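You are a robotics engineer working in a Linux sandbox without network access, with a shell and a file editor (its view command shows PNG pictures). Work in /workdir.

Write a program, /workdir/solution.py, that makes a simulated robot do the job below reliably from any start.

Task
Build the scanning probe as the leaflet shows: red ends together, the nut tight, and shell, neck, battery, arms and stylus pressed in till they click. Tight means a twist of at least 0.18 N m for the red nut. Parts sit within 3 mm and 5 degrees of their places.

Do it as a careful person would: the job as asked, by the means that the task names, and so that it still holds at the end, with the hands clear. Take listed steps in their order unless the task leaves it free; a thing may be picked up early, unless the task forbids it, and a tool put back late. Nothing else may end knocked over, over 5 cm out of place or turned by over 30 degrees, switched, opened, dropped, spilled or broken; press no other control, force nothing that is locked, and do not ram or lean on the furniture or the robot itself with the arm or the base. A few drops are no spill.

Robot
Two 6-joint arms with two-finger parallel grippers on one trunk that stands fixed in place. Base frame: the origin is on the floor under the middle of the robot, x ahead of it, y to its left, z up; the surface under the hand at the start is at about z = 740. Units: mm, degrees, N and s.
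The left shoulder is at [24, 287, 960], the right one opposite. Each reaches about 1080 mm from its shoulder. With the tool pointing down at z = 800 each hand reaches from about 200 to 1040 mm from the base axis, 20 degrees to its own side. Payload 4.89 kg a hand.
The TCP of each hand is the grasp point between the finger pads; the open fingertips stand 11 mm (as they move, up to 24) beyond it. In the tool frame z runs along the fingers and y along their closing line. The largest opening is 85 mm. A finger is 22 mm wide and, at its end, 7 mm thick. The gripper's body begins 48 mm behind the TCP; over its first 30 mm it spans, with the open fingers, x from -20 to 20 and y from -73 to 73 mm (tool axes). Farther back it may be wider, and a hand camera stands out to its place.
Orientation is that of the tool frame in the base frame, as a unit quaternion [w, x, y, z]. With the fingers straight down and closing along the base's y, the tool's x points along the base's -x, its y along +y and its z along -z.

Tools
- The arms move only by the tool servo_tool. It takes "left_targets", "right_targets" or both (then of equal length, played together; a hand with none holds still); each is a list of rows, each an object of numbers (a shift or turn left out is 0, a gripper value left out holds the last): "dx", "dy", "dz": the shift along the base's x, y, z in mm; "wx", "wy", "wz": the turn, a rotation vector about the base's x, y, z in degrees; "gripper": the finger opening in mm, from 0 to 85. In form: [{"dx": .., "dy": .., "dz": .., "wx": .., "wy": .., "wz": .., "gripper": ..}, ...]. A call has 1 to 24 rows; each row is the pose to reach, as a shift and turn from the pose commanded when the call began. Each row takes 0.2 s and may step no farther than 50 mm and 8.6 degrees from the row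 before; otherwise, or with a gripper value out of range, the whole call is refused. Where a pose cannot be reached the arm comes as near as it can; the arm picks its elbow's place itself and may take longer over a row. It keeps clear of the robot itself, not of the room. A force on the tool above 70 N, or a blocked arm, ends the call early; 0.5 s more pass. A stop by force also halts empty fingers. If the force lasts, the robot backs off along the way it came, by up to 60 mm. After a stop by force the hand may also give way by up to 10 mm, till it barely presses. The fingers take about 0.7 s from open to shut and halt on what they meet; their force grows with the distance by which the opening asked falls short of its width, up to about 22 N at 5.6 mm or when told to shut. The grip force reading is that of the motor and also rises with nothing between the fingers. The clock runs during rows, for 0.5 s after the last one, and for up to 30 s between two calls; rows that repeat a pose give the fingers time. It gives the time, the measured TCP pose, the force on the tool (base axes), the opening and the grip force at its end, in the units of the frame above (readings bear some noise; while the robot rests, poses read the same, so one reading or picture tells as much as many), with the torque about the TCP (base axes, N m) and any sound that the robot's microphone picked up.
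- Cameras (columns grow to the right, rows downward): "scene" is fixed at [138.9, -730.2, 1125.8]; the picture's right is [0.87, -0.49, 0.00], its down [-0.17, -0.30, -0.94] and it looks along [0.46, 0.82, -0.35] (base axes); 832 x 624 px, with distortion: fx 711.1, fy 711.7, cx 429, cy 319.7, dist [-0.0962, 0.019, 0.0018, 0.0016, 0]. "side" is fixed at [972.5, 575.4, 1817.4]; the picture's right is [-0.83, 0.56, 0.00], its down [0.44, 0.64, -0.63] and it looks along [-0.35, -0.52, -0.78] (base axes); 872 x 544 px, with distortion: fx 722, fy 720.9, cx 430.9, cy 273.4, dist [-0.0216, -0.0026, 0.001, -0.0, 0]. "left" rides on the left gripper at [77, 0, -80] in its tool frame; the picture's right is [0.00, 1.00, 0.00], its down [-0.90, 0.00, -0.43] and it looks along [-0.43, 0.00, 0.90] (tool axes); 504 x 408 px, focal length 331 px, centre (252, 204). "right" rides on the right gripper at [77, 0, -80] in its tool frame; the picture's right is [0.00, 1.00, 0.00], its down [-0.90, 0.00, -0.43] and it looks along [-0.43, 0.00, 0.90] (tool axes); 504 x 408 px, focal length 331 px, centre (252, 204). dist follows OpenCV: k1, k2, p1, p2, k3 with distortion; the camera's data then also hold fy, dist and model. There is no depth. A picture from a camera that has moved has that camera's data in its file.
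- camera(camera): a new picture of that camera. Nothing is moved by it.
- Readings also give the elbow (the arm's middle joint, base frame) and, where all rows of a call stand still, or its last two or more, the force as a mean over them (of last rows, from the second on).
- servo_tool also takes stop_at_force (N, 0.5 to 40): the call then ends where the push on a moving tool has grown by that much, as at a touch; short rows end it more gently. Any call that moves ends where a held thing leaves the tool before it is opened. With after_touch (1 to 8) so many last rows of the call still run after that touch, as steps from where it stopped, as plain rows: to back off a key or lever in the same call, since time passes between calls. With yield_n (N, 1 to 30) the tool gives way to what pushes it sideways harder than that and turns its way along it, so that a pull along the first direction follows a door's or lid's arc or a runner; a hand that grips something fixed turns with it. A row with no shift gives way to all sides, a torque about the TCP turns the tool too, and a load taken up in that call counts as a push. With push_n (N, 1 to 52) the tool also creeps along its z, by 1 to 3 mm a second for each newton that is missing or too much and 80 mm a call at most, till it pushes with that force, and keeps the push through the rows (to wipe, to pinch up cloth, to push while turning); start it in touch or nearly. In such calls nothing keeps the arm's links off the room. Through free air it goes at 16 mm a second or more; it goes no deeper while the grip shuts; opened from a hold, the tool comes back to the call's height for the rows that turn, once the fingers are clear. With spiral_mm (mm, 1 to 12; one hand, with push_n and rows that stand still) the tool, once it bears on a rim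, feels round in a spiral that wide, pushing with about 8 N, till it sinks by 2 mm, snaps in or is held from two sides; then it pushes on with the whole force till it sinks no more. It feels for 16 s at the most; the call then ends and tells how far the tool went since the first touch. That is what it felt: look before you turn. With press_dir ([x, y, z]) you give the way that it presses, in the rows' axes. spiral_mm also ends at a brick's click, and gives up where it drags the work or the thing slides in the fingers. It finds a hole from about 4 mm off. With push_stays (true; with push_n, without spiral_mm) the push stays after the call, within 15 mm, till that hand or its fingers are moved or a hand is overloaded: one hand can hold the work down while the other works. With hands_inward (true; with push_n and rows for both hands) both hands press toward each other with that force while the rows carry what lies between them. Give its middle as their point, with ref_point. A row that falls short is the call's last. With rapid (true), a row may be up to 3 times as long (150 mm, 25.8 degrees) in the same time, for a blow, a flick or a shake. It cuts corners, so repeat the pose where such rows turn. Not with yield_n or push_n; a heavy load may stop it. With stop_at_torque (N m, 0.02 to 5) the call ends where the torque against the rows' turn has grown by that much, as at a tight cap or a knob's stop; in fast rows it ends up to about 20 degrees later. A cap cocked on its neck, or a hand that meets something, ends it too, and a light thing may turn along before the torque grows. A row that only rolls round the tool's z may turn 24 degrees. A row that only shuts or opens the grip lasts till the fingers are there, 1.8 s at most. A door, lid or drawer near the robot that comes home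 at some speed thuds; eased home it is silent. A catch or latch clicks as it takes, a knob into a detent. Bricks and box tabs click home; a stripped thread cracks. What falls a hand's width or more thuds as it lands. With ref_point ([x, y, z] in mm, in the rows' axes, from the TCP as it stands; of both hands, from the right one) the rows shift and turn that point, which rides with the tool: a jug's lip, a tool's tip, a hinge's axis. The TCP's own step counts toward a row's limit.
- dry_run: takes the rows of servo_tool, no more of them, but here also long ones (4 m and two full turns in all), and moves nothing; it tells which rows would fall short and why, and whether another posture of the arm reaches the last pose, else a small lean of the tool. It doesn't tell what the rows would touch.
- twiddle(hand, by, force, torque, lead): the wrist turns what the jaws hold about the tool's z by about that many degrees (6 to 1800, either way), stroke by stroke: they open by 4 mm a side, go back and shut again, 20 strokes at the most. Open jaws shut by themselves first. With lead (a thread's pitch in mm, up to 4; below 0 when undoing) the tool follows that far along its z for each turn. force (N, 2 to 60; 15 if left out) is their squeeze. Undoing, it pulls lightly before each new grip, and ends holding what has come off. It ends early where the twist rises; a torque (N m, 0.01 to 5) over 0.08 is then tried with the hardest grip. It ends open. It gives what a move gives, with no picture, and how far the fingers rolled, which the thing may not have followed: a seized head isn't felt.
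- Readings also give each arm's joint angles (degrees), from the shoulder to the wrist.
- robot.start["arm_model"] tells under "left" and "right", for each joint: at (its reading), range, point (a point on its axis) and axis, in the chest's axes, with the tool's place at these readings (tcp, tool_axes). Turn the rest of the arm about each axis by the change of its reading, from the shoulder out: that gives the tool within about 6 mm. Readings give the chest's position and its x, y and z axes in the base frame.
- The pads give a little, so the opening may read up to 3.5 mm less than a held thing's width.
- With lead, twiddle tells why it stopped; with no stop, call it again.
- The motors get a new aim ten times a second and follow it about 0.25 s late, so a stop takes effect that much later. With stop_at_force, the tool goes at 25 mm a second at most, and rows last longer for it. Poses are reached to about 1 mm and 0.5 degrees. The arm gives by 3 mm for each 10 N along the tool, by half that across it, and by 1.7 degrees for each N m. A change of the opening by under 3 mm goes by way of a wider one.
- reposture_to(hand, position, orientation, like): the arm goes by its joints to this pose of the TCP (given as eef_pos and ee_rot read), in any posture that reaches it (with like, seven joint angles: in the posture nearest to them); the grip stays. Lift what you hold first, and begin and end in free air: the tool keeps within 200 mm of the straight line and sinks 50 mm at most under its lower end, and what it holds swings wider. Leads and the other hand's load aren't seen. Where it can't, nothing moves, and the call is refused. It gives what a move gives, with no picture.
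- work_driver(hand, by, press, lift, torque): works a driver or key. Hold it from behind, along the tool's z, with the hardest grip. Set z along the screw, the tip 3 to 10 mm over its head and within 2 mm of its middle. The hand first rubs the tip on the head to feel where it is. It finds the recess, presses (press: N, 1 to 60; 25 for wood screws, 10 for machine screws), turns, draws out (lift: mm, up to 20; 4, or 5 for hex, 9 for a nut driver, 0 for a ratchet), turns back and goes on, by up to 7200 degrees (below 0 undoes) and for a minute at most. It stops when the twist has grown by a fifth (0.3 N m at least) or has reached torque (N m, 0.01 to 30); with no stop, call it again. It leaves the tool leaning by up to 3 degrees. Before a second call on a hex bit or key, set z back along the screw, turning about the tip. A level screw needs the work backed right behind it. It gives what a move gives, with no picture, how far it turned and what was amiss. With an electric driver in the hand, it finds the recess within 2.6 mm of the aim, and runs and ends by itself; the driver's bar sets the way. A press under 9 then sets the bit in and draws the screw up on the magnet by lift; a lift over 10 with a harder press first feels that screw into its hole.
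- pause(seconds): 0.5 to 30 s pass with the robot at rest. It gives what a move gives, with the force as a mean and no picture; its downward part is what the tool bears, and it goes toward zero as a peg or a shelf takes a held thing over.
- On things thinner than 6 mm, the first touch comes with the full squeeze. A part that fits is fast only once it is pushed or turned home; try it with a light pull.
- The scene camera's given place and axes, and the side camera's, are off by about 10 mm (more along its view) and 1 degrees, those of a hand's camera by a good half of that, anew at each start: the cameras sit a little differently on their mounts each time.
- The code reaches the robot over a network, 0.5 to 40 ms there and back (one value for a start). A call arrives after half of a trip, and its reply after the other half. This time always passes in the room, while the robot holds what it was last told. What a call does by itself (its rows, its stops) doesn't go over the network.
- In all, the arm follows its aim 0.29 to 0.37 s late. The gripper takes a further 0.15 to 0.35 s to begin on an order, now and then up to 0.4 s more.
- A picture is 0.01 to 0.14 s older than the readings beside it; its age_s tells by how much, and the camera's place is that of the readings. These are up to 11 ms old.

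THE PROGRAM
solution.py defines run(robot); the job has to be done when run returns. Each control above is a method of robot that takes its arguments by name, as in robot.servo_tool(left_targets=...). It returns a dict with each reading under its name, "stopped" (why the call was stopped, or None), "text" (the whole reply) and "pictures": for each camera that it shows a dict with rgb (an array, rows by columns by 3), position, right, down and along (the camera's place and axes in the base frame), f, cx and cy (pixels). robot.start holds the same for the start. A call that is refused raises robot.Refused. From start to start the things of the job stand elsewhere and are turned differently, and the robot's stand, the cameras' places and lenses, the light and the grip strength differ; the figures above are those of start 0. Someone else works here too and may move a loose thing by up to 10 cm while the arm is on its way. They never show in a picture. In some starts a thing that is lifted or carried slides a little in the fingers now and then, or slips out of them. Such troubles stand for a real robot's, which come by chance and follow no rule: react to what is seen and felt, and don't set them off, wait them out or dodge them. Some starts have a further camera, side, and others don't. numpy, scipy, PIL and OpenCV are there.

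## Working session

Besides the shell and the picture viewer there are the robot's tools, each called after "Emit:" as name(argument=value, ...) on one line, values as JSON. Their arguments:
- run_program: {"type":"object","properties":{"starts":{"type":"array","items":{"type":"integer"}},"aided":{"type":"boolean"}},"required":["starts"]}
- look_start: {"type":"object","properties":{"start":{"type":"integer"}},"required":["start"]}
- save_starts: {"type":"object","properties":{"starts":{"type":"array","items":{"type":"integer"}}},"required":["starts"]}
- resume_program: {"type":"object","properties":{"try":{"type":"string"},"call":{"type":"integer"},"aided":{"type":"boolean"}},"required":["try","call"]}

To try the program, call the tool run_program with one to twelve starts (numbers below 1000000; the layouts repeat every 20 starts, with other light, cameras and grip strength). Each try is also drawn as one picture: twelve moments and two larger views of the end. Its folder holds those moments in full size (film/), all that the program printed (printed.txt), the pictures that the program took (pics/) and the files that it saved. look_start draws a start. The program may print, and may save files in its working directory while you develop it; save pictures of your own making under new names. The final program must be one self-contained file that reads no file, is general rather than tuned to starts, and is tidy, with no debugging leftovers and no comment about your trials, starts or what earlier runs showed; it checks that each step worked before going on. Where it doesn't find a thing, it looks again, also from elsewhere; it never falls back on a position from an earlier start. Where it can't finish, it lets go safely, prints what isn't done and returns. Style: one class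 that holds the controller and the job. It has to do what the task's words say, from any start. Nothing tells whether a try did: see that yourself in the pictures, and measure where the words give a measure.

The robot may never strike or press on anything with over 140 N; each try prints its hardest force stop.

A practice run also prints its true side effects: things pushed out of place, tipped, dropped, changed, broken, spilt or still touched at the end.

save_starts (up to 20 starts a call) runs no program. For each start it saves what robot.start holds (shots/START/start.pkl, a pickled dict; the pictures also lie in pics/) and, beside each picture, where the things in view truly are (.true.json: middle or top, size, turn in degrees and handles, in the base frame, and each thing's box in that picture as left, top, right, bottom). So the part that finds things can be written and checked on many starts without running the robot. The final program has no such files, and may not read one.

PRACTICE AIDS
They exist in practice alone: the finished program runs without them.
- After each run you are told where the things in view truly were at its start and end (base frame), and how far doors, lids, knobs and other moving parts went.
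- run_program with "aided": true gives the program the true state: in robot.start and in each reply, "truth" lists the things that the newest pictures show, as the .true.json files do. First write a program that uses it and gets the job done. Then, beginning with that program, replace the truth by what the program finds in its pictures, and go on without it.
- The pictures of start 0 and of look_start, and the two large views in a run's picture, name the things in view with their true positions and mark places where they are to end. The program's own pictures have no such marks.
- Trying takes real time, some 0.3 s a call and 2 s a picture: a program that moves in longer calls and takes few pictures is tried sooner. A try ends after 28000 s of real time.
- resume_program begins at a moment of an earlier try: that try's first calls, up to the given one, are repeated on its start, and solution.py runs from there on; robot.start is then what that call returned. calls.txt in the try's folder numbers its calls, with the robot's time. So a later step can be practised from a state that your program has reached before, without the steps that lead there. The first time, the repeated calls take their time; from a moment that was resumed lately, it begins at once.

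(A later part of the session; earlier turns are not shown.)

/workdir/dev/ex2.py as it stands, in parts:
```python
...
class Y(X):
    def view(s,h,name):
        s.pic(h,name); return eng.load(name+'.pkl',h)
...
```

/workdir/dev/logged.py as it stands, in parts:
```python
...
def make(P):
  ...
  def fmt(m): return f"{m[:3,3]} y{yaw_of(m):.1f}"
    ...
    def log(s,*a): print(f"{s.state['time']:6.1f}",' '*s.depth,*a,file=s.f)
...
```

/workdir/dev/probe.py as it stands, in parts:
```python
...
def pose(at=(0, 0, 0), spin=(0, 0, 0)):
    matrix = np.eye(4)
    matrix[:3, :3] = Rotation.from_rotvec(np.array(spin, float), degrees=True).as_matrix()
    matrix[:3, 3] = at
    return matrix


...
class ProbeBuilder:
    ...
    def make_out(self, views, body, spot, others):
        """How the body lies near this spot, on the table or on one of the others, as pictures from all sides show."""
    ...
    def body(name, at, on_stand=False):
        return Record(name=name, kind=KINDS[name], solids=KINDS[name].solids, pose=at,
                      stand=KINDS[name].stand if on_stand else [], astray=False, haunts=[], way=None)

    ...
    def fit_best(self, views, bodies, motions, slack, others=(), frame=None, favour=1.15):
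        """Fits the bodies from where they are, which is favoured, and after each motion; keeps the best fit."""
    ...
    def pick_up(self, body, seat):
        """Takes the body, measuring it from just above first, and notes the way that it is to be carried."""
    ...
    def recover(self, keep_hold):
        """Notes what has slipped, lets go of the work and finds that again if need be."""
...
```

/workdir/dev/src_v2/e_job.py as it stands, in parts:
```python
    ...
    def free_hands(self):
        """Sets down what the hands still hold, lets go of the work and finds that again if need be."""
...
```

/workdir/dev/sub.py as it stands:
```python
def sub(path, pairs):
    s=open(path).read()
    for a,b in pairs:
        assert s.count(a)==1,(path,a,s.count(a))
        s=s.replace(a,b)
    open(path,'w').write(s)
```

```bash
cd /workdir/dev; cat src/d_move.py; sed -n 1,290p src/e_job.py
```

```text
    # ---- Room to move ----

    def chart_table(self, views):
        """Charts the bare table, and guesses a height for all else that isn't a known part."""
        spots = CHART_CORNER + CHART_CELL * np.indices(CHART_SHAPE)[::-1].reshape(2, -1).T
        points = np.c_[spots, np.full(len(spots), TABLE)]
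        bare = np.max([self.sample(self.colours(view), self.project(view, points), BARE) for view in views], 0) > 0.5
        known = self.relief(self.loose + self.stands, 25) > 0
        other = cv2.morphologyEx(np.uint8(~bare.reshape(CHART_SHAPE) & ~known), cv2.MORPH_OPEN, np.ones((7, 7)))
        self.open_table = CHART_CELL * cv2.distanceTransform(1 - other, cv2.DIST_L2, 5)
        standing = np.uint8((other > 0) & (np.cumsum(1 - other, 1) > 20))
        inside = CHART_CELL * cv2.distanceTransform(standing, cv2.DIST_L2, 5)
        self.fixtures = np.minimum(30 * standing + 1.7 * inside, 280).astype(np.float32)

    def relief(self, bodies, margin):
        """A chart of the heights over the table of the fixtures and these bodies, each spread by margin."""
        heights = np.zeros(CHART_SHAPE, np.float32)
        solids = [moved(body.pose, solid.corners) for body in bodies for solid in body.solids + body.stand]
        for corners in sorted(solids, key=lambda corners: corners[:, 2].max()):
            self.paint(heights, (corners[:, :2] - CHART_CORNER) / CHART_CELL, corners[:, 2].max() - TABLE)
        disc = cv2.getStructuringElement(cv2.MORPH_ELLIPSE, (2 * int(margin / CHART_CELL) + 1,) * 2)
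        return cv2.dilate(np.maximum(heights, self.fixtures), disc)

    def charted(self, chart, points):
        return self.sample(chart, (points[..., :2] - CHART_CORNER) / CHART_CELL)

    def things(self, *but):
        """All known bodies that rest somewhere."""
        return [body for body in self.loose + self.built + self.stands
                if not any(body is other for other in but + tuple(self.held.values()))]

    @staticmethod
    def arm_span(hand, tool):
        """The yaw that leaves the wrist in the middle of its range, and how much reach the arm has to spare."""
        wrist = moved(tool, (0, 0, -242))
        x, y, z = wrist - SHOULDERS[hand]
        out = max(np.hypot(x, y), 135)
        middle = np.degrees(np.arctan2(y, x) + SIDE[hand] * np.arcsin(134 / out))
        link = 100 * unit(np.array([-tool[2, 2], turned(middle)[:, 0] @ tool[:, 2]]))
        ahead, up = (np.sqrt(out ** 2 - 134 ** 2), z) - link
        return middle, min(816 - np.hypot(ahead, up), out - 230, wrist[2] - link[1] - TABLE - 80, wrist[0] - 190)

    def stance(self, hand, tool):
        """A pose as place, lean and yaw, with the yaw counted the way round that the wrist allows."""
        upright, middle = tool @ pose(spin=(0, 180, 0)), self.arm_span(hand, tool)[0]
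        _, _, z, w = Rotation.from_matrix(upright[:3, :3]).as_quat()
        yaw = middle + wrapped(2 * np.degrees(np.arctan2(z, w)) - middle)
        return np.r_[tool[:3, 3], spin_of(turned(-yaw) @ upright)[:2], yaw]

    def reliefs(self, *but):
        """Charts of all that is in the way of a hand, with ever wider margins."""
        others = [other for other in self.things(*but) if not any(other.solids is body.stand for body in but)]
        return [self.relief(others, margin) for margin in (0, 5, 10, 15, 20)]

    def ease(self, hand, tool, points, reliefs):
        """Rates a pose by the least that it has to spare: in room round the hand, in reach and at the wrist."""
        middle, reach = self.arm_span(hand, tool)
        twist = abs(self.stance(hand, tool)[5] - middle)
        points = moved(tool, points)
        room = 5 * sum((points[:, 2] - TABLE > self.charted(relief, points)).all() for relief in reliefs)
        across = max(-SIDE[hand] * tool[1, 3], 0)
        return min(room, (168 - twist) / 2, reach / 2) - twist / 60 - across / 50

    # ---- Moving ----

    def follow(self, hand, poses, gripper=None, **options):
        """Plays one row for each pose; tells why the robot stopped early, if it did."""
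        origin, rows = self.aim[hand], []
        for target in poses:
            values = np.r_[target[:3, 3] - origin[:3, 3], spin_of(target @ inv(origin))].tolist()
            rows.append(dict(zip(("dx", "dy", "dz", "wx", "wy", "wz"), values)))
            if gripper is not None:
                rows[-1]["gripper"] = float(np.clip(gripper, 0, 85))
        stopped = self.order("servo_tool", **{hand + "_targets": rows}, **options)
        tool, body = self.tool(hand), self.held[hand]
        if stopped or "out of reach" in self.state["text"] or apart(tool, poses[-1])[0] > 12:
            self.aim = {side: self.tool(side) for side in SIDE}
        else:
            self.aim[hand] = poses[-1]
        if body:
            body.pose = tool @ body.grip
            if self.opening(hand) < body.width - 2.5 or "left the tool" in (stopped or ""):
                raise RuntimeError(f"the {body.name} has slipped")
        return stopped

    def route(self, hand, goal, shares):
        start, end = self.stance(hand, self.aim[hand]), self.stance(hand, goal)
        return [posed(start + share * (end - start)) for share in shares]

    def glide(self, hand, goal, gripper=None, leeway=8):
        """Moves straight to the goal through free air, easing in and out."""
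        way = self.stance(hand, goal) - self.stance(hand, self.aim[hand])
        steps = max(norm(way[:3]) / 42, (norm(way[3:5]) + abs(way[5])) / 7.8, 0.1)
        legs = int(np.ceil(steps / 20.5))
        rows = np.arange(int(np.ceil(steps / legs)) + 2)
        speeds = np.minimum(np.minimum(rows + 1, rows[::-1] + 1), 3)
        for stop in self.route(hand, goal, np.arange(1, legs + 1) / legs):
            if self.follow(hand, self.route(hand, stop, np.r_[np.cumsum(speeds) / speeds.sum(), 1]), gripper):
                raise RuntimeError(f"the {hand} hand was stopped: {self.state['stopped']}")
            distance, angle = apart(self.tool(hand), stop)
            if distance > leeway or angle > 8:
                raise RuntimeError(f"the {hand} hand can't reach {stop[:3, 3].round()}")
            self.aim[hand] = self.route(hand, self.tool(hand), [0.25])[0]

    def creep(self, hand, goal, guard, step=3.0, gripper=None):
        """Moves slowly to the goal; tells whether a push of guard N stopped it."""
        rows = int(np.clip(np.ceil(apart(self.aim[hand], goal)[0] / step), 1, 21))
        return self.follow(hand, self.route(hand, goal, np.r_[np.arange(1, rows + 1) / rows, 1, 1]), gripper,
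                           stop_at_force=guard)

    def grip(self, hand, opening):
        self.follow(hand, [self.aim[hand]], opening)

    def travel(self, hand, goal, gripper=None):
        """Goes to the goal over all that stands in the way; a load is kept low for as long as it can be."""
        load = self.held[hand]
        gripper = None if load else gripper
        points = underside(max(self.opening(hand), gripper or 0))
        if load:
            points = np.r_[points, self.outline([self.body(load.name, load.grip)])]
        relief, tools = self.relief(self.things(), 20), self.route(hand, goal, np.linspace(0, 1, 31))
        carried = np.array([moved(tool, points) - UP * tool[2, 3] for tool in tools])
        levels = np.maximum.accumulate((TABLE + 20 + self.charted(relief, carried) - carried[..., 2]).max(1))
        gains = [norm(tool[:2, 3] - tools[0][:2, 3]) * (max(levels[-1], goal[2, 3]) - level)
                 for tool, level in zip(tools, levels)]
        legs = [(goal, levels[-1])]
        if load and max(gains) > 4000:
            legs.insert(0, (at_level(tools[np.argmax(gains)], TABLE), levels[np.argmax(gains)]))
        for end, level in legs:
            if level > self.aim[hand][2, 3] + 4:
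                self.glide(hand, at_level(self.aim[hand], level), leeway=50)
            if level > end[2, 3] + 4:
                self.glide(hand, at_level(end, level), gripper, leeway=50)
        self.glide(hand, goal, gripper)

    def park(self, hand):
        goal = pointing((420, 480 * SIDE[hand], 1020), 0)
        if hand not in self.steadying and apart(self.tool(hand), goal)[0] > 20:
            self.travel(hand, goal, 85)

    def make_way_for(self, hand):
        self.park("left" if hand == "right" else "right")
    # ---- Getting to know the table ----

    def look_round(self, hand, stations):
        self.make_way_for(hand)
        views = []
        for x, y in stations:
            self.travel(hand, pointing((x, y * SIDE[hand], 1050), 0, 14), 85)
            views.append(self.look(hand))
        return views

    def look_about(self, hand, spot, turns=(120, 0, -120)):
        """Close pictures of a spot from three sides."""
        self.release_work()
        self.make_way_for(hand)
        over = pointing((*spot, TABLE + max(145, 45 + self.charted(self.relief(self.things(), 110), spot))), 0)
        views = []
        for turn in turns:
            self.travel(hand, pointing(over[:3, 3], turn + self.arm_span(hand, over)[0]), 85)
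            views.append(self.look(hand))
        return views

    @staticmethod
    def hands_for(spot):
        """Both hands, first the one on the spot's side."""
        return sorted(SIDE, key=lambda hand: -SIDE[hand] * spot[1])

    def survey(self):
        """Finds all parts, the cameras' true places and the free table."""
        views, groups, self.loose = [], [], []
        for hand in SIDE:
            views += self.look_round(hand, STATIONS)
            self.learn_tint(hand, views[-4:])
        for name, part in KINDS.items():
            pattern = [self.body(name, rest, on_stand=True) for rest in part.rests]
            match = self.search(views, pattern, self.loose)
            for hand in SIDE:
                if match.score < LIKELY:
                    views += self.look_round(hand, FURTHER_STATIONS)
                    match = self.search(views[-4:], pattern, self.loose)
            if match.score < LIKELY:
                raise RuntimeError(f"the {name} can't be found")
            self.loose += match.bodies
            groups.append(match)
        self.chart_table(views)
        for hand in ("right", "left"):
            self.calibrate(hand, views)
        self.fixtures = np.zeros_like(self.fixtures)
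        for view in views:
            view.colours = None
        for match in groups:
            self.refind(match.views[0], match.bodies, self.things(*match.bodies), 18)
        self.chart_table(views)

    def calibrate(self, hand, views):
        """Looks at a cluster of parts from three sides to find where the hand's camera truly sits."""
        spots = grid(np.arange(420, 700, 20), np.arange(0, 300, 20) * SIDE[hand])
        middles = np.array([body.pose[:2, 3] for body in self.loose if body.kind.sides < 12 and not body.stand])
        spot = spots[np.exp(-(norm(spots[:, None] - middles, axis=2) / 80) ** 2).sum(1).argmax()]
        views = [view for view in views if view.hand == hand] + self.look_about(hand, spot, (80, 0, -80))
        near = [body for body in self.loose if norm(body.pose[:2, 3] - spot) < 170 and body.name != "neck"]
        marks = self.placed(near, pose())
        for span in (36, 12, 5):
            traces = []
            for view in views:
                for body, mark in zip(near, marks):
                    copy, others = self.placed([mark], pose()), self.things(body)
                    if len(self.trace(view, mark, others).points) > 30 and self.refind(view, copy, others, span) > SURE:
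                        traces += self.measure([view], copy, others, 2)
                        traces[-1].body = mark
            if not traces:
                raise RuntimeError(f"the {hand} camera shows none of the parts")
            self.adjust_mount(hand, traces)

    def sightings(self, spot, patterns, others):
        """Looks from high over the spot, then all over the table; yields the best match of each look."""
        hands, station = self.hands_for(spot), (np.clip(spot[0], 400, 720), np.clip(abs(spot[1]), 0, 440))
        self.release_work()
        for hand, stations in [(hands[0], [station])] + list(product(hands, (STATIONS, FURTHER_STATIONS))):
            views = self.look_round(hand, stations)
            yield max((self.search(views, pattern, others) for pattern in patterns), key=score)

    def look_for(self, body):
        """Finds a part that has fallen or been moved, and makes out how it lies."""
        self.leave_stand(body)
        others, haunts, body.haunts = self.things(body), [self.middle([body])] + body.haunts, []
        for sighting in self.sightings(haunts[0], [[lie] for lie in self.lies(body)], others):
            for spot in ([self.middle(sighting.bodies)] if sighting.score > 0.6 * LIKELY else []) + haunts:
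                hand = self.hands_for(spot)[0]
                if self.arm_span(hand, pointing((*spot, TABLE + 150), 0))[1] > 0:
                    match = self.make_out(self.look_about(hand, spot), body, spot, others)
                    if match.score > LIKELY:
                        body.pose, body.astray = match.bodies[0].pose, False
                        return
            haunts = []
        raise RuntimeError(f"the {body.name} can't be found")

    def look_for_work(self):
        base = self.built[0]
        pattern = self.placed(self.built, inv(turned(yaw_of(base.pose), base.pose[:3, 3])))
        for sighting in self.sightings(base.pose[:2, 3], [pattern], self.things(*self.built)):
            if sighting.score > LIKELY:
                for body, found in zip(self.built, sighting.bodies):
                    body.pose, body.astray = found.pose, False
                return
        raise RuntimeError("the probe can't be found")

    # ---- Picking up and setting down ----

    def plan(self, body, seat):
        """The easiest way to take the body to its seat: a hand, a grasp, and a pose of the body at either end."""
        turns = [turned(360 * side / body.kind.sides) for side in range(body.kind.sides)]
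        reliefs, ways = self.reliefs(body), []
        for hand in ("right",) if body.kind.way_in[0] else SIDE:
            for grasp in body.kind.grasps:
                grasp = self.off_table(grasp, [body.pose])
                points, rated = underside(grasp.width + 14), []
                for end in (body.pose, seat):
                    eases = [self.ease(hand, end @ turn @ grasp.pose, points, reliefs) for turn in turns]
                    rated.append((max(eases), end @ turns[np.argmax(eases)]))
                (pick_ease, rest), (seat_ease, goal) = rated
                ways.append(Record(hand=hand, grasp=grasp, rest=rest, seat=goal, open=pick_ease > 0,
                                   ease=min(pick_ease, seat_ease) + 0.2 * (pick_ease + seat_ease)))
        return max(ways, key=lambda way: way.ease)

    def plan_rescue(self, body):
        """The best way to take up a body that lies badly, and to tip it toward upright by up to a quarter turn."""
        bulk = max((solid.corners for solid in body.solids), key=lambda corners: np.ptp(corners, axis=0).prod())
        middle = moved(body.pose, bulk.min(0) + np.ptp(bulk, axis=0) / 2)
        middle[2] = max(middle[2], moved(body.pose, bulk)[:, 2].max() - 35)
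        tilt, reliefs, ways = np.degrees(np.arccos(np.clip(body.pose[2, 2], 0, 1))), self.reliefs(body), []
        extents = np.ptp(self.outline([self.body(body.name, pose())]), axis=0)
        for index, sign in product(range(3), (1, -1)):
            axis, width = sign * body.pose[:3, index], np.ptp(bulk[:, index])
            for turn in (0, tilt) if abs(axis[2]) < 0.3 and extents[index] < min(width + 9, 60) else ():
                lie = self.resting(body, pose(spin=axis * turn) @ body.pose)
                tool = pointing(middle, np.degrees(np.arctan2(-axis[0], axis[1])), -0.3 * turn)
                grasp = Record(pose=inv(body.pose) @ tool @ pose((0, 0, 6 - finger_reach(width))), width=width)
                grasp = self.off_table(grasp, [body.pose, shifted(lie, UP * TABLE)])
                gain = 2 * lie[2, 2] + lie[2, 0] / 2 + turn / 90
                for hand in SIDE:
                    ease = self.ease(hand, body.pose @ grasp.pose, underside(width + 14), reliefs)
                    ways.append(Record(hand=hand, grasp=grasp, rest=body.pose, lie=lie,
                                       ease=ease + 30 * gain + 200 * (ease > 0)))
        return max(ways, key=lambda way: way.ease)

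    @staticmethod
    def off_table(grasp, rests):
        """The grasp, drawn back as far as the fingertips need to clear the table at these poses of the body."""
        corners, back = [(side * 12, 0, finger_reach(grasp.width)) for side in (1, -1)], 0
        for tool in (rest @ grasp.pose for rest in rests):
            back = max(back, (TABLE + 0.3 - moved(tool, corners)[:, 2].min()) / -tool[2, 2])
        return Record(pose=grasp.pose @ pose((0, 0, -back)), width=grasp.width)

    def over(self, tool, bodies, gap):
        """The tool pose raised till its fingertips are this far over the bodies."""
        return at_level(tool, self.outline(bodies)[:, 2].max() + gap + 15)

    def pick_up(self, body, seat):
        """Takes the body, measuring it from just above first, and notes the way that it is to be carried."""
        for _ in range(10):
            if body.astray:
                self.look_for(body)
            way = self.plan(body, seat) if self.upright(body) else None
            rescue = not (way and way.open)
            if rescue:
                self.release_work()
                way = self.plan_rescue(body)
            hand, body.pose = way.hand, way.rest
            self.make_way_for(hand)
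            self.travel(hand, self.over(body.pose @ way.grasp.pose, [body], 25), 85)
            view, others = self.look(hand), self.things(body)
            self.discount(view, others)
            body.astray = self.refind(view, [body], others, 12) < LIKELY
            if body.astray or (np.array(apart(way.rest, body.pose)) > (12, 10)).any():
                continue
            body.haunts = [self.middle([body]), seat[:2, 3]]
            if self.take(hand, body, way.grasp):
                if not rescue:
                    body.way = way
                    return
                self.set_down(hand, self.free_place(hand, way.lie))
        raise RuntimeError(f"the {body.name} can't be picked up")

    def take(self, hand, body, grasp):
        """Goes down round the body, grips it and lifts it a little; tells whether that worked."""
        goal = body.pose @ grasp.pose
        above = self.over(goal, [body], 12)
        self.glide(hand, above, grasp.width + 14)
        if not self.creep(hand, goal, 8, step=5):
            self.grip(hand, 0)
            if -3.5 < self.opening(hand) - grasp.width < 2 + grasp.width / 10:
                miss = inv(self.tool(hand)) @ goal
                body.grip = pose(miss[:3, 3] * (1, 0, 1), spin_of(miss) * (0, 1, 0)) @ inv(grasp.pose)
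                self.held[hand], body.width, body.way = body, self.opening(hand), None
                self.leave_stand(body)
                self.creep(hand, shifted(goal, UP * 15), 15, step=5)
                return True
            self.grip(hand, grasp.width + 14)
        self.glide(hand, at_level(self.tool(hand), above[2, 3] + 15))
        return False

    def leave_stand(self, body):
        if body.stand:
            self.stands.append(Record(name="stand", pose=body.pose, solids=body.stand, stand=[]))
            body.stand = []

    def check_grip(self, view, body):
        """Measures how the body sits in the fingers; it may have slid down or tilted."""
        body.pose = view.tool @ body.grip
        pinch = moved(view.tool, (0, 0, finger_reach(body.width) - 6))
        slides = [shifted(about(pinch, view.tool[:3, 1] * tilt), -UP * slide)
                  for slide in (0, 2.5, 5, 7.5, 10) for tilt in (0, -5, 5)]
        self.fit_best([view], [body], slides[1:], IN_FINGERS, frame=view.tool)
        body.grip = inv(view.tool) @ body.pose

    def free_place(self, hand, lie):
        """A pose like lie for the held body, on bare table near the hand and within easy reach of both hands."""
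        body, spots = self.held[hand], grid(np.arange(340, 760, 15), np.arange(-360, 360, 15))
        radius = norm(self.outline([self.body(body.name, lie)])[:, :2], axis=1).max()
        spare = [cKDTree(self.outline(self.things())[:, :2]).query(spots)[0], self.charted(self.open_table, spots)]
        spare += [norm(spots - other.pose[:2, 3], axis=1) - 110 for other in self.built[:1]]
        for shoulder in SHOULDERS.values():
            out = norm(spots - shoulder[:2], axis=1)
            spare += [out - 300, 900 - out]
        ratings = np.minimum(np.min(spare, 0) - radius, 60) - norm(spots - body.pose[:2, 3], axis=1) / 12
        reliefs, points, places = self.reliefs(), underside(body.width + 14), []
        tall = self.relief(self.things(), 140)
        for index in np.argsort(-ratings)[:120:6]:
            for yaw in range(0, 360, 20):
                place = turned(yaw, (*spots[index], TABLE)) @ lie
                tool = place @ inv(body.grip)
                wrist = moved(tool, (0, 0, -242))
                eases = [self.ease(hand, tool, points, reliefs), wrist[2] - TABLE - 70 - self.charted(tall, wrist)]
                if body.kind.way_in[0]:
                    eases.append(self.ease("right", shifted(place @ body.kind.grasps[0].pose, UP * 8), points, reliefs))
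                places.append((min(eases) + ratings[index] / 4 + 50 * (min(eases) > 0), place))
        return max(places, key=lambda place: place[0])[1]

    def set_down(self, hand, place):
        body = self.held[hand]
        goal = place @ inv(body.grip)
        self.travel(hand, shifted(goal, UP * 15))
        self.creep(hand, shifted(goal, -UP), 6, step=2)
        self.let_go(hand, 70)
        body.pose = place

    def put_aside(self, hand):
        body = self.held[hand]
        self.set_down(hand, self.free_place(hand, self.resting(body, body.pose)))

    def let_go(self, hand, rise):
        """Opens the hand and draws it back."""
        self.held[hand] = None
        self.steadying.discard(hand)
        self.grip(hand, self.opening(hand) + 12)
        self.glide(hand, self.aim[hand] @ pose((0, 0, -rise)))

    # ---- Keeping track of the work ----

    def part(self, name):
        return next(body for body in self.loose if body.name == name)

    def join(self, body, seat):
        """Counts the body as built in, at this pose on the base."""
        self.loose = [other for other in self.loose if other is not body]
        self.built.append(body)
        body.seat = seat
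        body.pose = self.work_frame(body.name) @ seat

    def crown(self):
        """The hub and what it carries: these can turn a little on the neck."""
        return [body for body in self.built if body.name in ("hub", "nut", "arm")]

    def work_frame(self, name="base"):
        """The frame in which the seat of this kind of part is given."""
        anchor = self.crown()[0] if name in ("nut", "arm") else self.built[0]
        return anchor.pose @ inv(anchor.seat)

    def twist(self):
        """How far the hub is turned out of line with the base."""
        return yaw_of(inv(self.work_frame()) @ self.work_frame("arm")) if self.crown() else 0

    def find_work(self, hand, slack=ON_TABLE):
        """Measures, from where the hand is, what it holds and where the work stands."""
        view, crown, twist = self.look(hand), self.crown(), self.twist()
        if self.held[hand]:
            self.check_grip(view, self.held[hand])
        trunk = [body for body in self.built if body not in crown]
        others = self.things(*self.built) + [body for body in self.held.values() if body]
        share = self.fit_best([view], trunk, [], slack, others + crown)
```

```bash
cd /workdir/dev; sed -n 290,570p src/e_job.py; cat src/f_run.py; cat logged.py wrapper.py exp1.py show.py t_find2.py mk.sh
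```

```text
        share = self.fit_best([view], trunk, [], slack, others + crown)
        if share < 0.55 and slack is ON_TABLE:
            copies = self.placed(trunk, pose())
            self.refind(view, copies, others + crown, 15)
            share = self.fit_best([view], trunk, [copies[0].pose @ inv(trunk[0].pose)], slack, others + crown)
        if crown:
            motion = self.work_frame() @ crown[0].seat @ turned(twist) @ inv(crown[0].pose)
            for body in crown:
                body.pose = motion @ body.pose
            self.fit_best([view], crown, [], ON_PEG, others + trunk)
        if share < LIKELY and not self.steadying:
            self.built[0].astray = True
            raise RuntimeError("the probe isn't where it was")
        return view

    def proud(self, view, body):
        """How far the picture shows a built-in body to stand out of its seat; infinite if it isn't there."""
        copy, place = self.placed([body], pose()), self.work_frame(body.name) @ body.seat
        outward = -place[:3, :3] @ body.kind.way_in
        motions = [pose(outward * step) for step in (-3, 3, 6, 9)]
        share = self.fit_best([view], copy, motions, IN_SOCKET, self.things(body), favour=1.25)
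        return (copy[0].pose[:3, 3] - place[:3, 3]) @ outward if share > 0.3 else np.inf

    def sits(self, hand, body, within):
        """Tells whether the body is seen so near its seat, from where the hand is or else from close by."""
        if self.proud(self.find_work(hand), body) < within:
            return True
        return np.median([self.proud(view, body) for view in self.look_about(hand, self.middle([body]))]) < within

    def hold_work(self, hand, grasp, width, frame="base"):
        """Grips the work at a pose that is given in one of its frames."""
        self.make_way_for(hand)
        self.travel(hand, self.work_frame(frame) @ grasp @ pose((0, 0, -60)), 85)
        self.find_work(hand)
        goal = self.work_frame(frame) @ grasp
        self.glide(hand, goal @ pose((0, 0, -40)), width + 14)
        self.steadying.add(hand)
        if not self.creep(hand, goal, 6, step=5):
            self.grip(hand, 0)
        if abs(self.opening(hand) - width) > 3:
            raise RuntimeError("the probe can't be held")

    def release_work(self):
        for hand in sorted(self.steadying):
            self.let_go(hand, 60)

    def steady_hub(self):
        """Has the left hand hold the hub, leaving the side toward the right hand free."""
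        if "left" not in self.steadying:
            facing = 90 * round((-90 - yaw_of(self.work_frame())) / 90)
            grasp = turned(facing, (NECK_X, 0, 0)) @ pointing((-22, 0, HUB_Z + 5 + finger_reach(46)), 0)
            self.hold_work("left", grasp, 46, "arm")

    def hold_shell(self, turns=()):
        """Grips the shell near its nose, with the hand that can best turn the work by these motions."""
        self.release_work()
        covered = sum(body.name == "arm" for body in self.built) == 4
        grasp = SHELL_FROM_THE_FRONT if covered else SHELL_FROM_ABOVE
        reliefs, points = self.reliefs(*self.built), underside(70)
        hand = max(SIDE, key=lambda hand: 3 * SIDE[hand] + min(
            self.ease(hand, self.work_frame() @ turn @ grasp, points, reliefs) for turn in (pose(), *turns)))
        self.hold_work(hand, grasp, 56)
        return hand

    def turn_work(self, yaw):
        """Turns the work on the table till it has this yaw."""
        for _ in range(4):
            turn = np.clip(wrapped(yaw - yaw_of(self.work_frame())), -100, 100)
            if abs(turn) < 15:
                return
            phases = np.linspace(0, np.pi, int(abs(turn) / 4.8) + 4)[1:]
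            turns = [turned(turn * (1 - np.cos(phase)) / 2) for phase in phases]
            hand = self.hold_shell(turns)
            frame, start = self.work_frame(), self.aim[hand]
            self.follow(hand, [frame @ step @ inv(frame) @ start for step in turns])
            for body in self.built:
                body.pose = self.aim[hand] @ inv(start) @ body.pose
            self.let_go(hand, 70)
            self.find_work(hand)
        raise RuntimeError("the probe can't be turned")

    # ---- Putting together ----

    def choose_site(self, base):
        """A pose for the base with room round it, within easy reach of both hands."""
        spots = grid(np.arange(320, 700, 10), np.arange(-200, 260, 10))
        parts = cKDTree(self.outline(self.things(base))[:, :2])
        lanes = [np.linspace(body.pose[:2, 3], body.pose[:2, 3] - (220, 0), 12)
                 for body in self.loose if body.kind.way_in[0]]
        spare = [self.charted(self.open_table, spots) - 100, cKDTree(np.concatenate(lanes)).query(spots)[0] - 150,
                 150 - self.charted(self.relief([], 110), spots)]
        for shoulder in SHOULDERS.values():
            out = norm(spots - shoulder[:2], axis=1)
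            spare += [out - 380, 850 - out]
        sites = []
        for yaw in (270, 240, 210, 180):
            along = turned(yaw)[:2, 0]
            room = [parts.query(spots + step * along)[0] - 60 for step in (-45, -15, 15, 45)]
            rating = np.minimum(np.min(spare + room, 0), 45) + np.minimum(np.min(spare, 0), 60) / 10
            sites.append((rating.max() + 12 * (yaw == 270), turned(yaw, (*spots[rating.argmax()], TABLE))))
        return max(sites, key=lambda site: site[0])[1]

    def set_base(self):
        if not self.built:
            base = self.part("base")
            if base not in self.held.values():
                self.pick_up(base, self.choose_site(base))
            self.set_down(base.way.hand, base.way.seat)
            self.join(base, pose())
            self.find_work(base.way.hand)

    def feel_in(self, hand, goal, way, depth):
        """Tries the socket at the goal, then round about it; returns the hand's free load once past the rim."""
        across, catches = unit(np.cross(way, goal[:3, 1])), self.catches()
        for sideways, up in FEELERS:
            aim = shifted(goal, sideways * goal[:3, 1] + up * across)
            self.creep(hand, shifted(aim, -way * (depth + 3)), 6, step=4)
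            free = self.force(hand)
            blocked = self.creep(hand, shifted(aim, -way * (depth - 3.5)), 6, step=2)
            if self.catches() > catches or not blocked and (free - self.force(hand)) @ way < 3:
                return free
        return None

    def press(self, hand, goal, way, free, catches=0):
        """Pushes on, harder when it sticks, till so many catches hold or, with none due, to the goal."""
        force = 4 if catches else 2
        short = np.inf
        for _ in range(12):
            before, short = short, (goal[:3, 3] - self.tool(hand)[:3, 3]) @ way
            force += 2.3 * (short > before - 0.7)
            if (self.catches() >= catches or force > 11 or short < -3) if catches else (short < 1.2 or force > 7):
                break
            push = self.force(hand) - free
            aside, pushing = (push - (push @ way) * way) / (3 * STIFFNESS), -push @ way
            ahead = (force - pushing) / STIFFNESS + max(short, 0) * (pushing < 2.5)
            self.creep(hand, shifted(self.aim[hand], aside + way * ahead), max(force - pushing, 0) + 3, step=2)
        push = self.force(hand) - free
        self.follow(hand, [shifted(self.aim[hand], (push + (push @ way) * way) / (2 * STIFFNESS))] * 2)
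        return short

    def press_anew(self, hand, goal, way, free, catches):
        """A catch that has let go takes again only after the part has been drawn back."""
        self.creep(hand, shifted(self.aim[hand], -way * 3.5), 7, step=2)
        return self.press(hand, goal, way, free, catches)

    def insert(self, hand, body, seat):
        """Measures the held body and the work in one picture, and puts the body in; tells whether it went home."""
        part, place = body.kind, self.work_frame(body.name) @ seat
        inward = place[:3, :3] @ part.way_in
        self.glide(hand, shifted(place @ inv(body.grip), -inward * (part.clear + 15)) @ pose((0, part.peek, 0)))
        self.find_work(hand, UNTOUCHED if body.name == "stylus" else ON_TABLE)
        place = self.work_frame(body.name) @ seat
        goal, inward = place @ inv(body.grip), place[:3, :3] @ part.way_in
        if part.clear > part.depth:
            self.glide(hand, shifted(goal, -inward * (part.clear + 8)))
        snaps, catches = self.sounds.count("snap"), self.catches() + 1
        free = self.feel_in(hand, goal, inward, part.depth)
        if free is not None and part.clicks:
            short = self.press(hand, goal, inward, free, catches)
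            if self.catches() < catches and short < 2.5:
                short = self.press_anew(hand, goal, inward, free, catches)
            if self.catches() >= catches or self.sounds.count("snap") > snaps and short < 2.5:
                return True
        elif free is not None:
            rise = (THREAD + 1) * (body.name == "nut")
            if self.press(hand, shifted(goal, -inward * rise), inward, free) + rise < part.depth - 2.5:
                return True
        self.creep(hand, shifted(goal, -inward * (part.clear + 15)), 12, step=5)
        return False

    def install(self, name, seat):
        """Takes a part of this kind to its seat, puts it in and checks that it sits there."""
        if any(body.name == name and apart(body.seat, seat)[0] < 1 for body in self.built):
            return
        body, level = self.part(name), KINDS[name].way_in[0]
        if body not in self.held.values():
            if level:
                self.turn_work(90 - yaw_of(seat))
            if level and not body.astray:
                self.steady_hub()
            self.pick_up(body, self.work_frame(name) @ seat)
            body.seat = inv(self.work_frame(name)) @ body.way.seat
        if level:
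            self.steady_hub()
        hand, lead = body.way.hand, pose(-body.kind.way_in * (body.kind.clear + 15 + 90 * level))
        self.travel(hand, self.work_frame(name) @ body.seat @ lead @ inv(body.grip) @ pose((0, body.kind.peek, 0)))
        if not any(self.insert(hand, body, body.seat) for _ in range(3)):
            self.put_aside(hand)
            raise RuntimeError(f"the {name} doesn't go home")
        self.let_go(hand, 60)
        self.join(body, body.seat)
        rise = THREAD * (name == "nut")
        body.pose = shifted(body.pose, UP * rise)
        if not self.sits(hand, body, rise + 3.5):
            self.loose.append(self.built.pop())
            body.astray = True
            raise RuntimeError(f"the {name} doesn't sit in its place")

    def mend(self):
        """Presses the shell home again if a catch has been heard to let go."""
        due = sum(body.kind.clicks for body in self.built)
        if self.catches() < due:
            hand = self.hold_shell()
            if self.catches() < due:
                self.press_anew(hand, self.aim[hand], -UP, self.force(hand), due)
            self.let_go(hand, 70)
            self.find_work(hand)
        if self.catches() < due:
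            raise RuntimeError("a catch has let go")

    def tighten_nut(self):
        """The right hand holds the shell while the left one runs the nut down and makes it tight."""
        nut = self.built[-1]
        self.turn_work(270)
        self.hold_work("right", SHELL_FROM_THE_FRONT, 56)
        top = pointing(nut.pose[:3, 3] + UP * (4.5 + finger_reach(27)), -20)
        self.travel("left", shifted(top, UP * 45), 41)
        self.creep("left", top, 6, step=5)
        self.steadying.add("left")
        for _ in range(5):
            stopped = self.order("twiddle", hand="left", by=1800, lead=PITCH, torque=0.26)
            self.aim = {hand: self.tool(hand) for hand in SIDE}
            if stopped:
                break
        nut.pose = self.work_frame("nut") @ nut.seat
        self.release_work()
        if "rose to the torque" not in (stopped or "") or not self.sits("left", nut, 2):
            raise RuntimeError("the nut isn't tight")

    # ---- The job ----

    def recover(self, keep_hold):
        """Notes what has slipped, lets go of the work and finds that again if need be."""
        for hand, body in self.held.items():
            if body:
                self.held[hand] = None
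                self.grip(hand, 0)
                if self.opening(hand) < 1.5:
                    body.astray = True
                    continue
                sound = abs(self.opening(hand) - body.width) < 1
                self.held[hand], body.width = body, self.opening(hand)
                if not (keep_hold and sound and body.way):
                    self.put_aside(hand)
        self.release_work()
        if self.built and self.built[0].astray:
            self.look_for_work()

    def insist(self, step, *arguments):
        """Carries out a step, and begins it anew after a mishap; tells whether it got done."""
        for attempt in range(5):
            try:
                if attempt:
                    self.recover(keep_hold=attempt == 1)
                step(*arguments)
                return True
            except (RuntimeError, self.robot.Refused) as mishap:
                print(f"Mishap: {mishap}.")
        return False

    def withdraw(self):
        self.recover(keep_hold=False)
        for hand in ("right", "left"):
            self.park(hand)

    def build(self):
        steps = [("finding the parts", self.survey), ("the base", self.set_base)]
        steps += [(f"the {name}", self.install, name, KINDS[name].seats[0])
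                  for name in ("laser", "board", "camera", "shell", "neck", "battery", "hub", "nut")]
        steps += [("tightening the nut", self.tighten_nut)]
        steps += [(f"the {name}", self.install, name, seat) for name in ("arm", "stylus") for seat in KINDS[name].seats]
        while steps and self.insist(*steps[0][1:]):
            steps.pop(0)
            self.insist(self.mend)
        self.insist(self.withdraw)
        print("Not done: " + ", ".join(step[0] for step in steps) + "." if steps else "The probe is built.")
def run(robot):
    ProbeBuilder(robot).build()
import sys,time,pickle,traceback,importlib,os
import numpy as np
np.set_printoptions(precision=1,suppress=True,linewidth=220)
def make(P):
  pose,inv,spin_of,yaw_of,apart=P.pose,P.inv,P.spin_of,P.yaw_of,P.apart
  def fmt(m): return f"{m[:3,3]} y{yaw_of(m):.1f}"
  def six(m): return f"{m[:3,3]} {spin_of(m)}"
  class Logged(P.ProbeBuilder):
    def __init__(s,robot):
        s.f=open('log.txt','w',buffering=1); s.n=0; s.depth=0; s.target=None; s.t0=time.time(); s.truth=[]; s.seen={}
        pickle.dump({k:v for k,v in robot.start.items()},open('start.pkl','wb'))
        super().__init__(robot)
    def log(s,*a): print(f"{s.state['time']:6.1f}",' '*s.depth,*a,file=s.f)
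    def follow(s,hand,poses,gripper=None,**o):
        s.target=(hand,poses[-1],len(poses),gripper); return super().follow(hand,poses,gripper,**o)
    def order(s,control,**a):
        r=super().order(control,**a); l=s.state
        ex=[x for x in l['text'].split('\n') if not x.startswith(('time','left_','right_','chest','left joints','right joints')) and 'stops so far' not in x]; ex=[x.replace('the force on the tool changed by as much as was asked; the commanded pose','FORCE').replace('out of reach, approached as far as the arm can','REACH')[:150] for x in ex]
        h=s.target[0] if control=='servo_tool' and s.target else a.get('hand','left')
        e=''
        if s.target and control=='servo_tool':
            e=f"n{s.target[2]} g{s.target[3]} err {s.tool(h)[:3,3]-s.target[1][:3,3]} {apart(s.tool(h),s.target[1])[1]:.1f}"
        st=s.stance(h,s.tool(h)); o=' '.join(f'{k[-5:]}={v:.1f}' for k,v in a.items() if not k.endswith('targets') and k!='hand')
        s.log('.',h[0],control if control!='servo_tool' else '',st[:3],st[3:],e,'F',s.force(h),'T',l[h+'_ft_torque'],'w',l[h+'_width'],o or '',*ex); s.target=None
        return r
    def look(s,hand):
        r=s.listen(s.robot.camera(camera=hand));
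        if 'heard' in r['text']: s.log('CAMERA heard',r['text'][-80:])
        Pc=r['pictures'][hand]; s.n+=1
        v=s.view_of(hand,Pc); v.n=s.n; s.truth=r.get('truth',[])
        B=lambda L:[(b.name,b.pose,bool(b.stand),getattr(b,'grip',None)) for b in L]
        pickle.dump(dict(hand=hand,picture=Pc,state={k:x for k,x in s.state.items() if k!='pictures'},mount=s.mount,err=dict(s.mount_error),tint=dict(s.tint),loose=B(s.loose),built=B(s.built),held={h:B([b])[0] for h,b in s.held.items() if b},truth=s.truth),open(f'v{s.n:03d}.pkl','wb'))
        for t in s.truth:
            nm=t['name']; c=np.array(t['centre']); old=s.seen.setdefault(nm,[])
            if not any(np.linalg.norm(c-o)<4 for o in old):
                if old and len(s.built)<9 and (nm!='target arm' or len(old)>3) or t.get('tilt',0)>5: s.log('TRUTH',nm,c,t['yaw'],'tilt',t.get('tilt'))
                old.append(c)
        T={t['name'].split()[-1]:t for t in s.truth}
        s.log('LOOK',s.n,hand,*([f"{k} {T[k]['centre']} {T[k]['yaw']}" for k in ('shell','neck','hub','nut') if k in T] if len(s.built)>8 else [])); return v
    def fit(s,views,bodies,*a,**k):
        b0=bodies[0].pose; r=super().fit(views,bodies,*a,**k)
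        if not s.quiet: s.log('fit',getattr(views[0],'n',0),bodies[0].name,len(bodies),f'{r:.2f}',fmt(bodies[0].pose),'d',six(inv(b0)@bodies[0].pose))
        return r
    quiet=0
    def search(s,views,bodies,*a):
        s.quiet+=1; m=super().search(views,bodies,*a); s.quiet-=1
        s.log('search',bodies[0].name,f'{m.score:.2f}',*((fmt(m.bodies[0].pose),'up',m.bodies[0].pose[2,:3]) if m.bodies else ())); return m
    def calibrate(s,*a):
        s.quiet+=1; super().calibrate(*a); s.quiet-=1
    def refind(s,view,bodies,*a,**k):
        b0=bodies[0].pose; s.quiet+=1; r=super().refind(view,bodies,*a,**k); s.quiet-=1
        if not s.quiet: s.log('refind',getattr(view,'n',0),bodies[0].name,f'{r:.2f}',fmt(bodies[0].pose),'d',six(inv(b0)@bodies[0].pose))
        return r
    def fit_best(s,view,bodies,*a,**k):
        b0=bodies[0].pose; s.quiet+=1; r=super().fit_best(view,bodies,*a,**k); s.quiet-=1
        if not s.quiet: s.log('fit',getattr(view,'n',0),bodies[0].name,len(bodies),f'{r:.2f}',fmt(bodies[0].pose),'d',bodies[0].pose[:3,3]-b0[:3,3],spin_of(inv(b0)@bodies[0].pose))
        return r
    def plan_rescue(s,body):
        w=super().plan_rescue(body); s.log('rescue',body.name,w.hand,f'{w.ease:.1f}',fmt(w.rest),'up',w.rest[2,:3],'->',w.lie[2,:3]); return w
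    def adjust_mount(s,hand,traces):
        super().adjust_mount(hand,traces); e=np.concatenate([s.residuals(t,pose())[0][t.weight>0.3] for t in traces])
        s.log('mount',hand,len(traces),s.mount_error[hand][:3,3],np.round(spin_of(s.mount_error[hand]),2).tolist(),'med',round(float(np.median(np.abs(e))),2))
    def plan(s,body,*a,**k):
        w=super().plan(body,*a,**k); s.log('plan',body.name,w.hand,f'{w.ease:.1f}',fmt(w.rest),fmt(w.seat)); return w
    def chart_table(s,views):
        super().chart_table(views); import cv2
        cv2.imwrite('chart.png',np.uint8(np.clip(np.dstack([s.relief(s.loose,0)*2,s.fixtures,s.open_table]),0,255)))
  def wrap(name):
    def f(s,*a,**k):
        tag=' '.join(str(getattr(x,'name',x)) for x in a if isinstance(x,(str,int,float)) or hasattr(x,'name'))
        s.log('>',name,tag); s.depth+=1
        try: r=getattr(P.ProbeBuilder,name)(s,*a,**k)
        except Exception as e:
            s.log('!',name,repr(e)); raise
        finally: s.depth-=1
        if isinstance(r,(bool,float,np.floating,np.bool_)): s.log('<',name,r if isinstance(r,(bool,np.bool_)) else round(float(r),2))
        return r
    setattr(Logged,name,f)
  skip={'plan_rescue','calibrate','look','fit','search','refind','adjust_mount','plan','chart_table','order','follow'}
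  src=open(P.__file__).read(); job=src[src.index('# ---- Getting to know'):]
  import re
  for name in re.findall(r'\n    def (\w+)\(self',job):
    if name not in skip|{'part','over','join','things','crown','work_frame','off_table','twist','leave_stand','release_work','steady_hub','insist'}: wrap(name)
  return Logged
def run(robot,job='build'):
    import shutil; shutil.copy('/workdir/dev/probe.py','probe_used.py'); sys.path.insert(0,os.getcwd())
    P=importlib.import_module('probe_used'); b=make(P)(robot)
    try: getattr(b,job)() if isinstance(job,str) else job(b,P)
    except Exception as e:
        b.log(traceback.format_exc()); print('FAILED',repr(e))
    print('t',b.state['time'],'real',round(time.time()-b.t0),'built',len(b.built),{x:b.sounds.count(x) for x in set(b.sounds)},'twist',round(float(b.twist()),1))
import sys; sys.path.insert(0,'/workdir/dev')
import logged
def run(robot): logged.run(robot)
import numpy as np,os,traceback
def drops(names,seed):
  def job(b,P):
    rng=np.random.default_rng(seed); b.survey()
    for name in names:
        body=b.part(name); seat=P.turned(0,(500,0,800))
        try:
            way=b.pick_up(body,seat); hand=way.hand
            place=b.free_place(hand,b.resting(body,body.pose)); goal=P.shifted(place@P.inv(body.grip),P.UP*rng.uniform(40,150))
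            d=rng.normal(size=3)*(1,1,0); d/=np.linalg.norm(d)
            b.travel(hand,P.shifted(goal,-d*70))
            tilt=P.pose(spin=(0,rng.choice([0,25,40]),0)); b.glide(hand,b.aim[hand]@tilt); s=b.aim[hand]
            b.held[hand]=None; b.log('DROP',name,'height',round(goal[2,3]-(place@P.inv(body.grip))[2,3]))
            rows=[dict(dx=float(d[0]*x),dy=float(d[1]*x),gripper=float(body.width+12)) for x in (15,45,80,110,130,135,135)]
            b.order('servo_tool',**{hand+'_targets':rows}); b.aim[hand]=b.tool(hand); body.pose=place; body.astray=True; body.haunts=[]
            b.order('pause',seconds=2.0)
            way=b.pick_up(body,seat)
            b.set_down(way.hand,b.free_place(way.hand,b.resting(body,body.pose))); b.log('OK',name); b.look(way.hand)
        except Exception as e:
            b.log('FAIL',name,traceback.format_exc()[-400:]); print('FAIL',name,e)
            try: b.free_hands()
            except Exception as e: b.log('FAIL2',repr(e))
  return job
def pops(b,P):
    b.survey(); b.set_base()
    for n in ('shell',): b.insist(b.install,n,P.KINDS[n].seats[0])
    def push(x,z,forces):
        b.make_way_for('left'); top=b.work_frame()@P.pointing((x,0,z+24),90)
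        b.travel('left',P.shifted(top,P.UP*25),0); b.creep('left',P.shifted(top,P.UP*1),5)
        for f in forces:
            b.log('PUSH',x,f); b.creep('left',P.shifted(top,-P.UP*f/2.5),35,step=1)
        b.glide('left',P.shifted(top,P.UP*40))
    push(-5,60,(5,10,15,20,25)); push(-5,60,(5,))
    push(66,60,(5,8,11,14,17,20)); push(-5,60,(3,6))
    for n in ('neck','battery'): b.insist(b.install,n,P.KINDS[n].seats[0])
    push(35,86.4,(5,8,11,14,17,20,25)); push(35,86.4,(3,6,9)); push(-32.3,160,(3,6,9,12,15,18,22)); push(35,86.4,(3,6,9)); push(-32.3,160,(3,6,9))
def job(b,P):
    n=int(os.getcwd().split('start')[-1]) if 'start' in os.getcwd() else -1; print(os.getcwd())
    A=['laser','camera','board','battery','nut','neck','arm','stylus','hub','shell']
    {130:pops,131:drops(A,1),132:drops(A[::-1],2),133:drops(A[4:]+A[:4],3)}[n](b,P)
"""show.py out run n n ... : pictures with the model drawn as it was believed AFTER that picture (or before, with 'b')."""
import sys,pickle,os; sys.path.insert(0,'/workdir/dev'); from probe import *
def rundir(r):
    import glob; return sorted(glob.glob(f'/workdir/runs/{r}*'))[0]
def load(r,n):
    d=pickle.load(open(f'{rundir(r)}/v{n:03d}.pkl','rb')); st=pickle.load(open(f'{rundir(r)}/start.pkl','rb'))
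    b=ProbeBuilder(Record(start=st)); b.state=d['state']; b.mount=d['mount']; b.mount_error=d['err']; b.tint=d['tint']
    def B(x):
        o=b.body(x[0],x[1],x[2]); o.grip=x[3]; return o
    b.loose=[B(x) for x in d['loose']]; b.built=[B(x) for x in d['built']]
    v=b.view_of(d['hand'],d['picture']); v.rgb=d['picture']['rgb']; v.truth=d['truth']
    for h,x in d['held'].items():
        o=next(o for o in b.loose+b.built if o.name==x[0] and np.allclose(o.pose,x[1])); b.held[h]=o; o.pose=b.tool(h)@o.grip
    return b,v
def draw(b,v,bodies=None,k=2,gain=1.0):
    im=cv2.resize(np.uint8(255*(v.rgb/255.)**gain),None,fx=k,fy=k,interpolation=cv2.INTER_CUBIC)[...,::-1].copy(); al=b.loose+b.built
    for o in al if bodies is None else bodies:
        t=b.trace(v,o,[x for x in al if x is not o])
        for p in t.pixels: cv2.circle(im,tuple(np.int32((p+0.5)*k)),0,(0,255,255) if any(o is x for x in b.held.values()) else (0,255,0),-1)
    return im
def sheet(ims,out,cols=2):
    while len(ims)%cols: ims.append(np.zeros_like(ims[0]))
    cv2.imwrite(out,np.vstack([np.hstack(ims[i:i+cols]) for i in range(0,len(ims),cols)]))
if __name__=='__main__':
    ims=[]; a=sys.argv[2:]; k=float(os.environ.get('K',1.5))
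    for x in a:
        r,n=x.split(':'); b,v=load(r,int(n)); im=draw(b,v,k=k,gain=0.75); cv2.putText(im,x,(5,20),0,0.6,(255,255,255),2); ims.append(im)
    sheet(ims,sys.argv[1],int(os.environ.get('C',2)))
from show import *
import glob,time
NAME={'camera':'camera module','board':'circuit board','shell':'scanner shell','stylus':'probe stylus','arm':'target arm','nut':'red nut','laser':'laser module','base':'scanner base','hub':'target hub','battery':'grey battery','neck':'scanner neck'}
def one(d):
    r=os.path.basename(d); L=[load(r,n) for n in range(1,9)]; b=L[0][0]; views=[v for _,v in L]; T={}
    for v in views:
        for t in v.truth: T.setdefault(t['name'],[]).append(t)
    for h in SIDE: b.learn_tint(h,[v for v in views if v.hand==h])
    b.loose=[]; out=[]; t0=time.time()
    for name,part in KINDS.items():
        m=b.search(views,[b.body(name,rest,True) for rest in part.rests],b.loose); b.loose+=m.bodies
        bad=''
        if not m.bodies: bad='NONE'
        else:
            c=b.middle([b.body(name,m.bodies[0].pose)]); t=min(T[NAME[name]],key=lambda t:norm(t['centre'][:2]-c)); e=norm(t['centre'][:2]-c)
            if e>20: bad=f'!!pos{e:.0f}'
            if name in('base','shell') and abs(wrapped(yaw_of(m.bodies[0].pose)-t['yaw']))>10: bad+='!!yaw'
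        out.append(f"{name[:3]} {m.score:.2f}{bad}")
    return r[-8:]+' '+' '.join(out)+f' t{time.time()-t0:.0f}'
if __name__=='__main__':
    import multiprocessing as mp
    ds=sorted(sum((glob.glob(f'/workdir/runs/{r}*') for r in sys.argv[1:]),[]))
    with mp.Pool(2) as p:
        for l in p.imap(one,ds): print(l,flush=True)
#!/bin/sh
cd /workdir/dev/src
{ cat a_head.py; echo; echo; cat c_class.py; for f in b_see.py d_move.py e_job.py; do [ -f $f ] && { echo; cat $f; }; done; [ -f f_run.py ] && { echo; echo; cat f_run.py; }; } > ../probe.py
```

```bash
cd /workdir/dev; cat > e3.py <<'EOF'
from sub import sub
sub('logged.py',[
("    def fit_best(s,view,bodies,*a,**k):\n        b0=bodies[0].pose; s.quiet+=1; r=super().fit_best(view,bodies,*a,**k); s.quiet-=1\n        if not s.quiet: s.log('fit',getattr(view,'n',0),",
 "    def make_out(s,views,body,spot,others):\n        s.quiet+=1; m=super().make_out(views,body,spot,others); s.quiet-=1\n        s.log('make_out',body.name,spot,f'{m.score:.2f}',fmt(m.bodies[0].pose),'up',m.bodies[0].pose[2,:3]); return m\n    def fit_best(s,view,bodies,*a,**k):\n        b0=bodies[0].pose; s.quiet+=1; r=super().fit_best(view,bodies,*a,**k); s.quiet-=1\n        if not s.quiet: s.log('fit',getattr(view[0],'n',0),"),
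("'steady_hub','insist'}","'steady_hub','insist','sightings'}"),
])
sub('exp1.py',[("way=b.pick_up(body,seat); hand=way.hand","b.pick_up(body,seat); hand=body.way.hand"),
("            way=b.pick_up(body,seat)\n","            b.pick_up(body,seat); way=body.way\n"),
("b.free_hands()","b.recover(False)")])
EOF
python3 e3.py; sh mk.sh; python3 -c "import probe, logged; logged.make(probe); print('ok')"; python3 -m pyflakes probe.py 2>&1 | head; OMP_NUM_THREADS=1 timeout 560 python3 t_find2.py 014 012
```

```text
ok
python3.13: No module named pyflakes
start124 cam 0.66 boa 0.59 she 0.64 sty 0.72 arm 0.64 nut 0.69 las 0.63 bas 0.69 hub 0.78 bat 0.78 nec 0.65 t21
start125 cam 0.49 boa 0.62 she 0.61 sty 0.74 arm 0.71 nut 0.75 las 0.70 bas 0.59 hub 0.84 bat 0.81 nec 0.69 t22
start126 cam 0.62 boa 0.68 she 0.77 sty 0.80 arm 0.74 nut 0.75 las 0.70 bas 0.53 hub 0.84 bat 0.69 nec 0.65 t23
start127 cam 0.71 boa 0.66 she 0.65 sty 0.66 arm 0.69 nut 0.71 las 0.73 bas 0.80 hub 0.79 bat 0.85 nec 0.57 t21
start134 cam 0.61 boa 0.69 she 0.66 sty 0.64 arm 0.71 nut 0.70 las 0.72 bas 0.59 hub 0.78 bat 0.67 nec 0.58 t24
start135 cam 0.62 boa 0.64 she 0.70 sty 0.68 arm 0.78 nut 0.75 las 0.67 bas 0.59 hub 0.76 bat 0.87 nec 0.68 t19
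start136 cam 0.78 boa 0.59 she 0.78 sty 0.68 arm 0.72 nut 0.74 las 0.65 bas 0.85 hub 0.81 bat 0.72 nec 0.63 t17
start137 cam 0.65 boa 0.62 she 0.73 sty 0.76 arm 0.45 nut 0.71 las 0.77 bas 0.68 hub 0.85 bat 0.77 nec 0.67 t21
```

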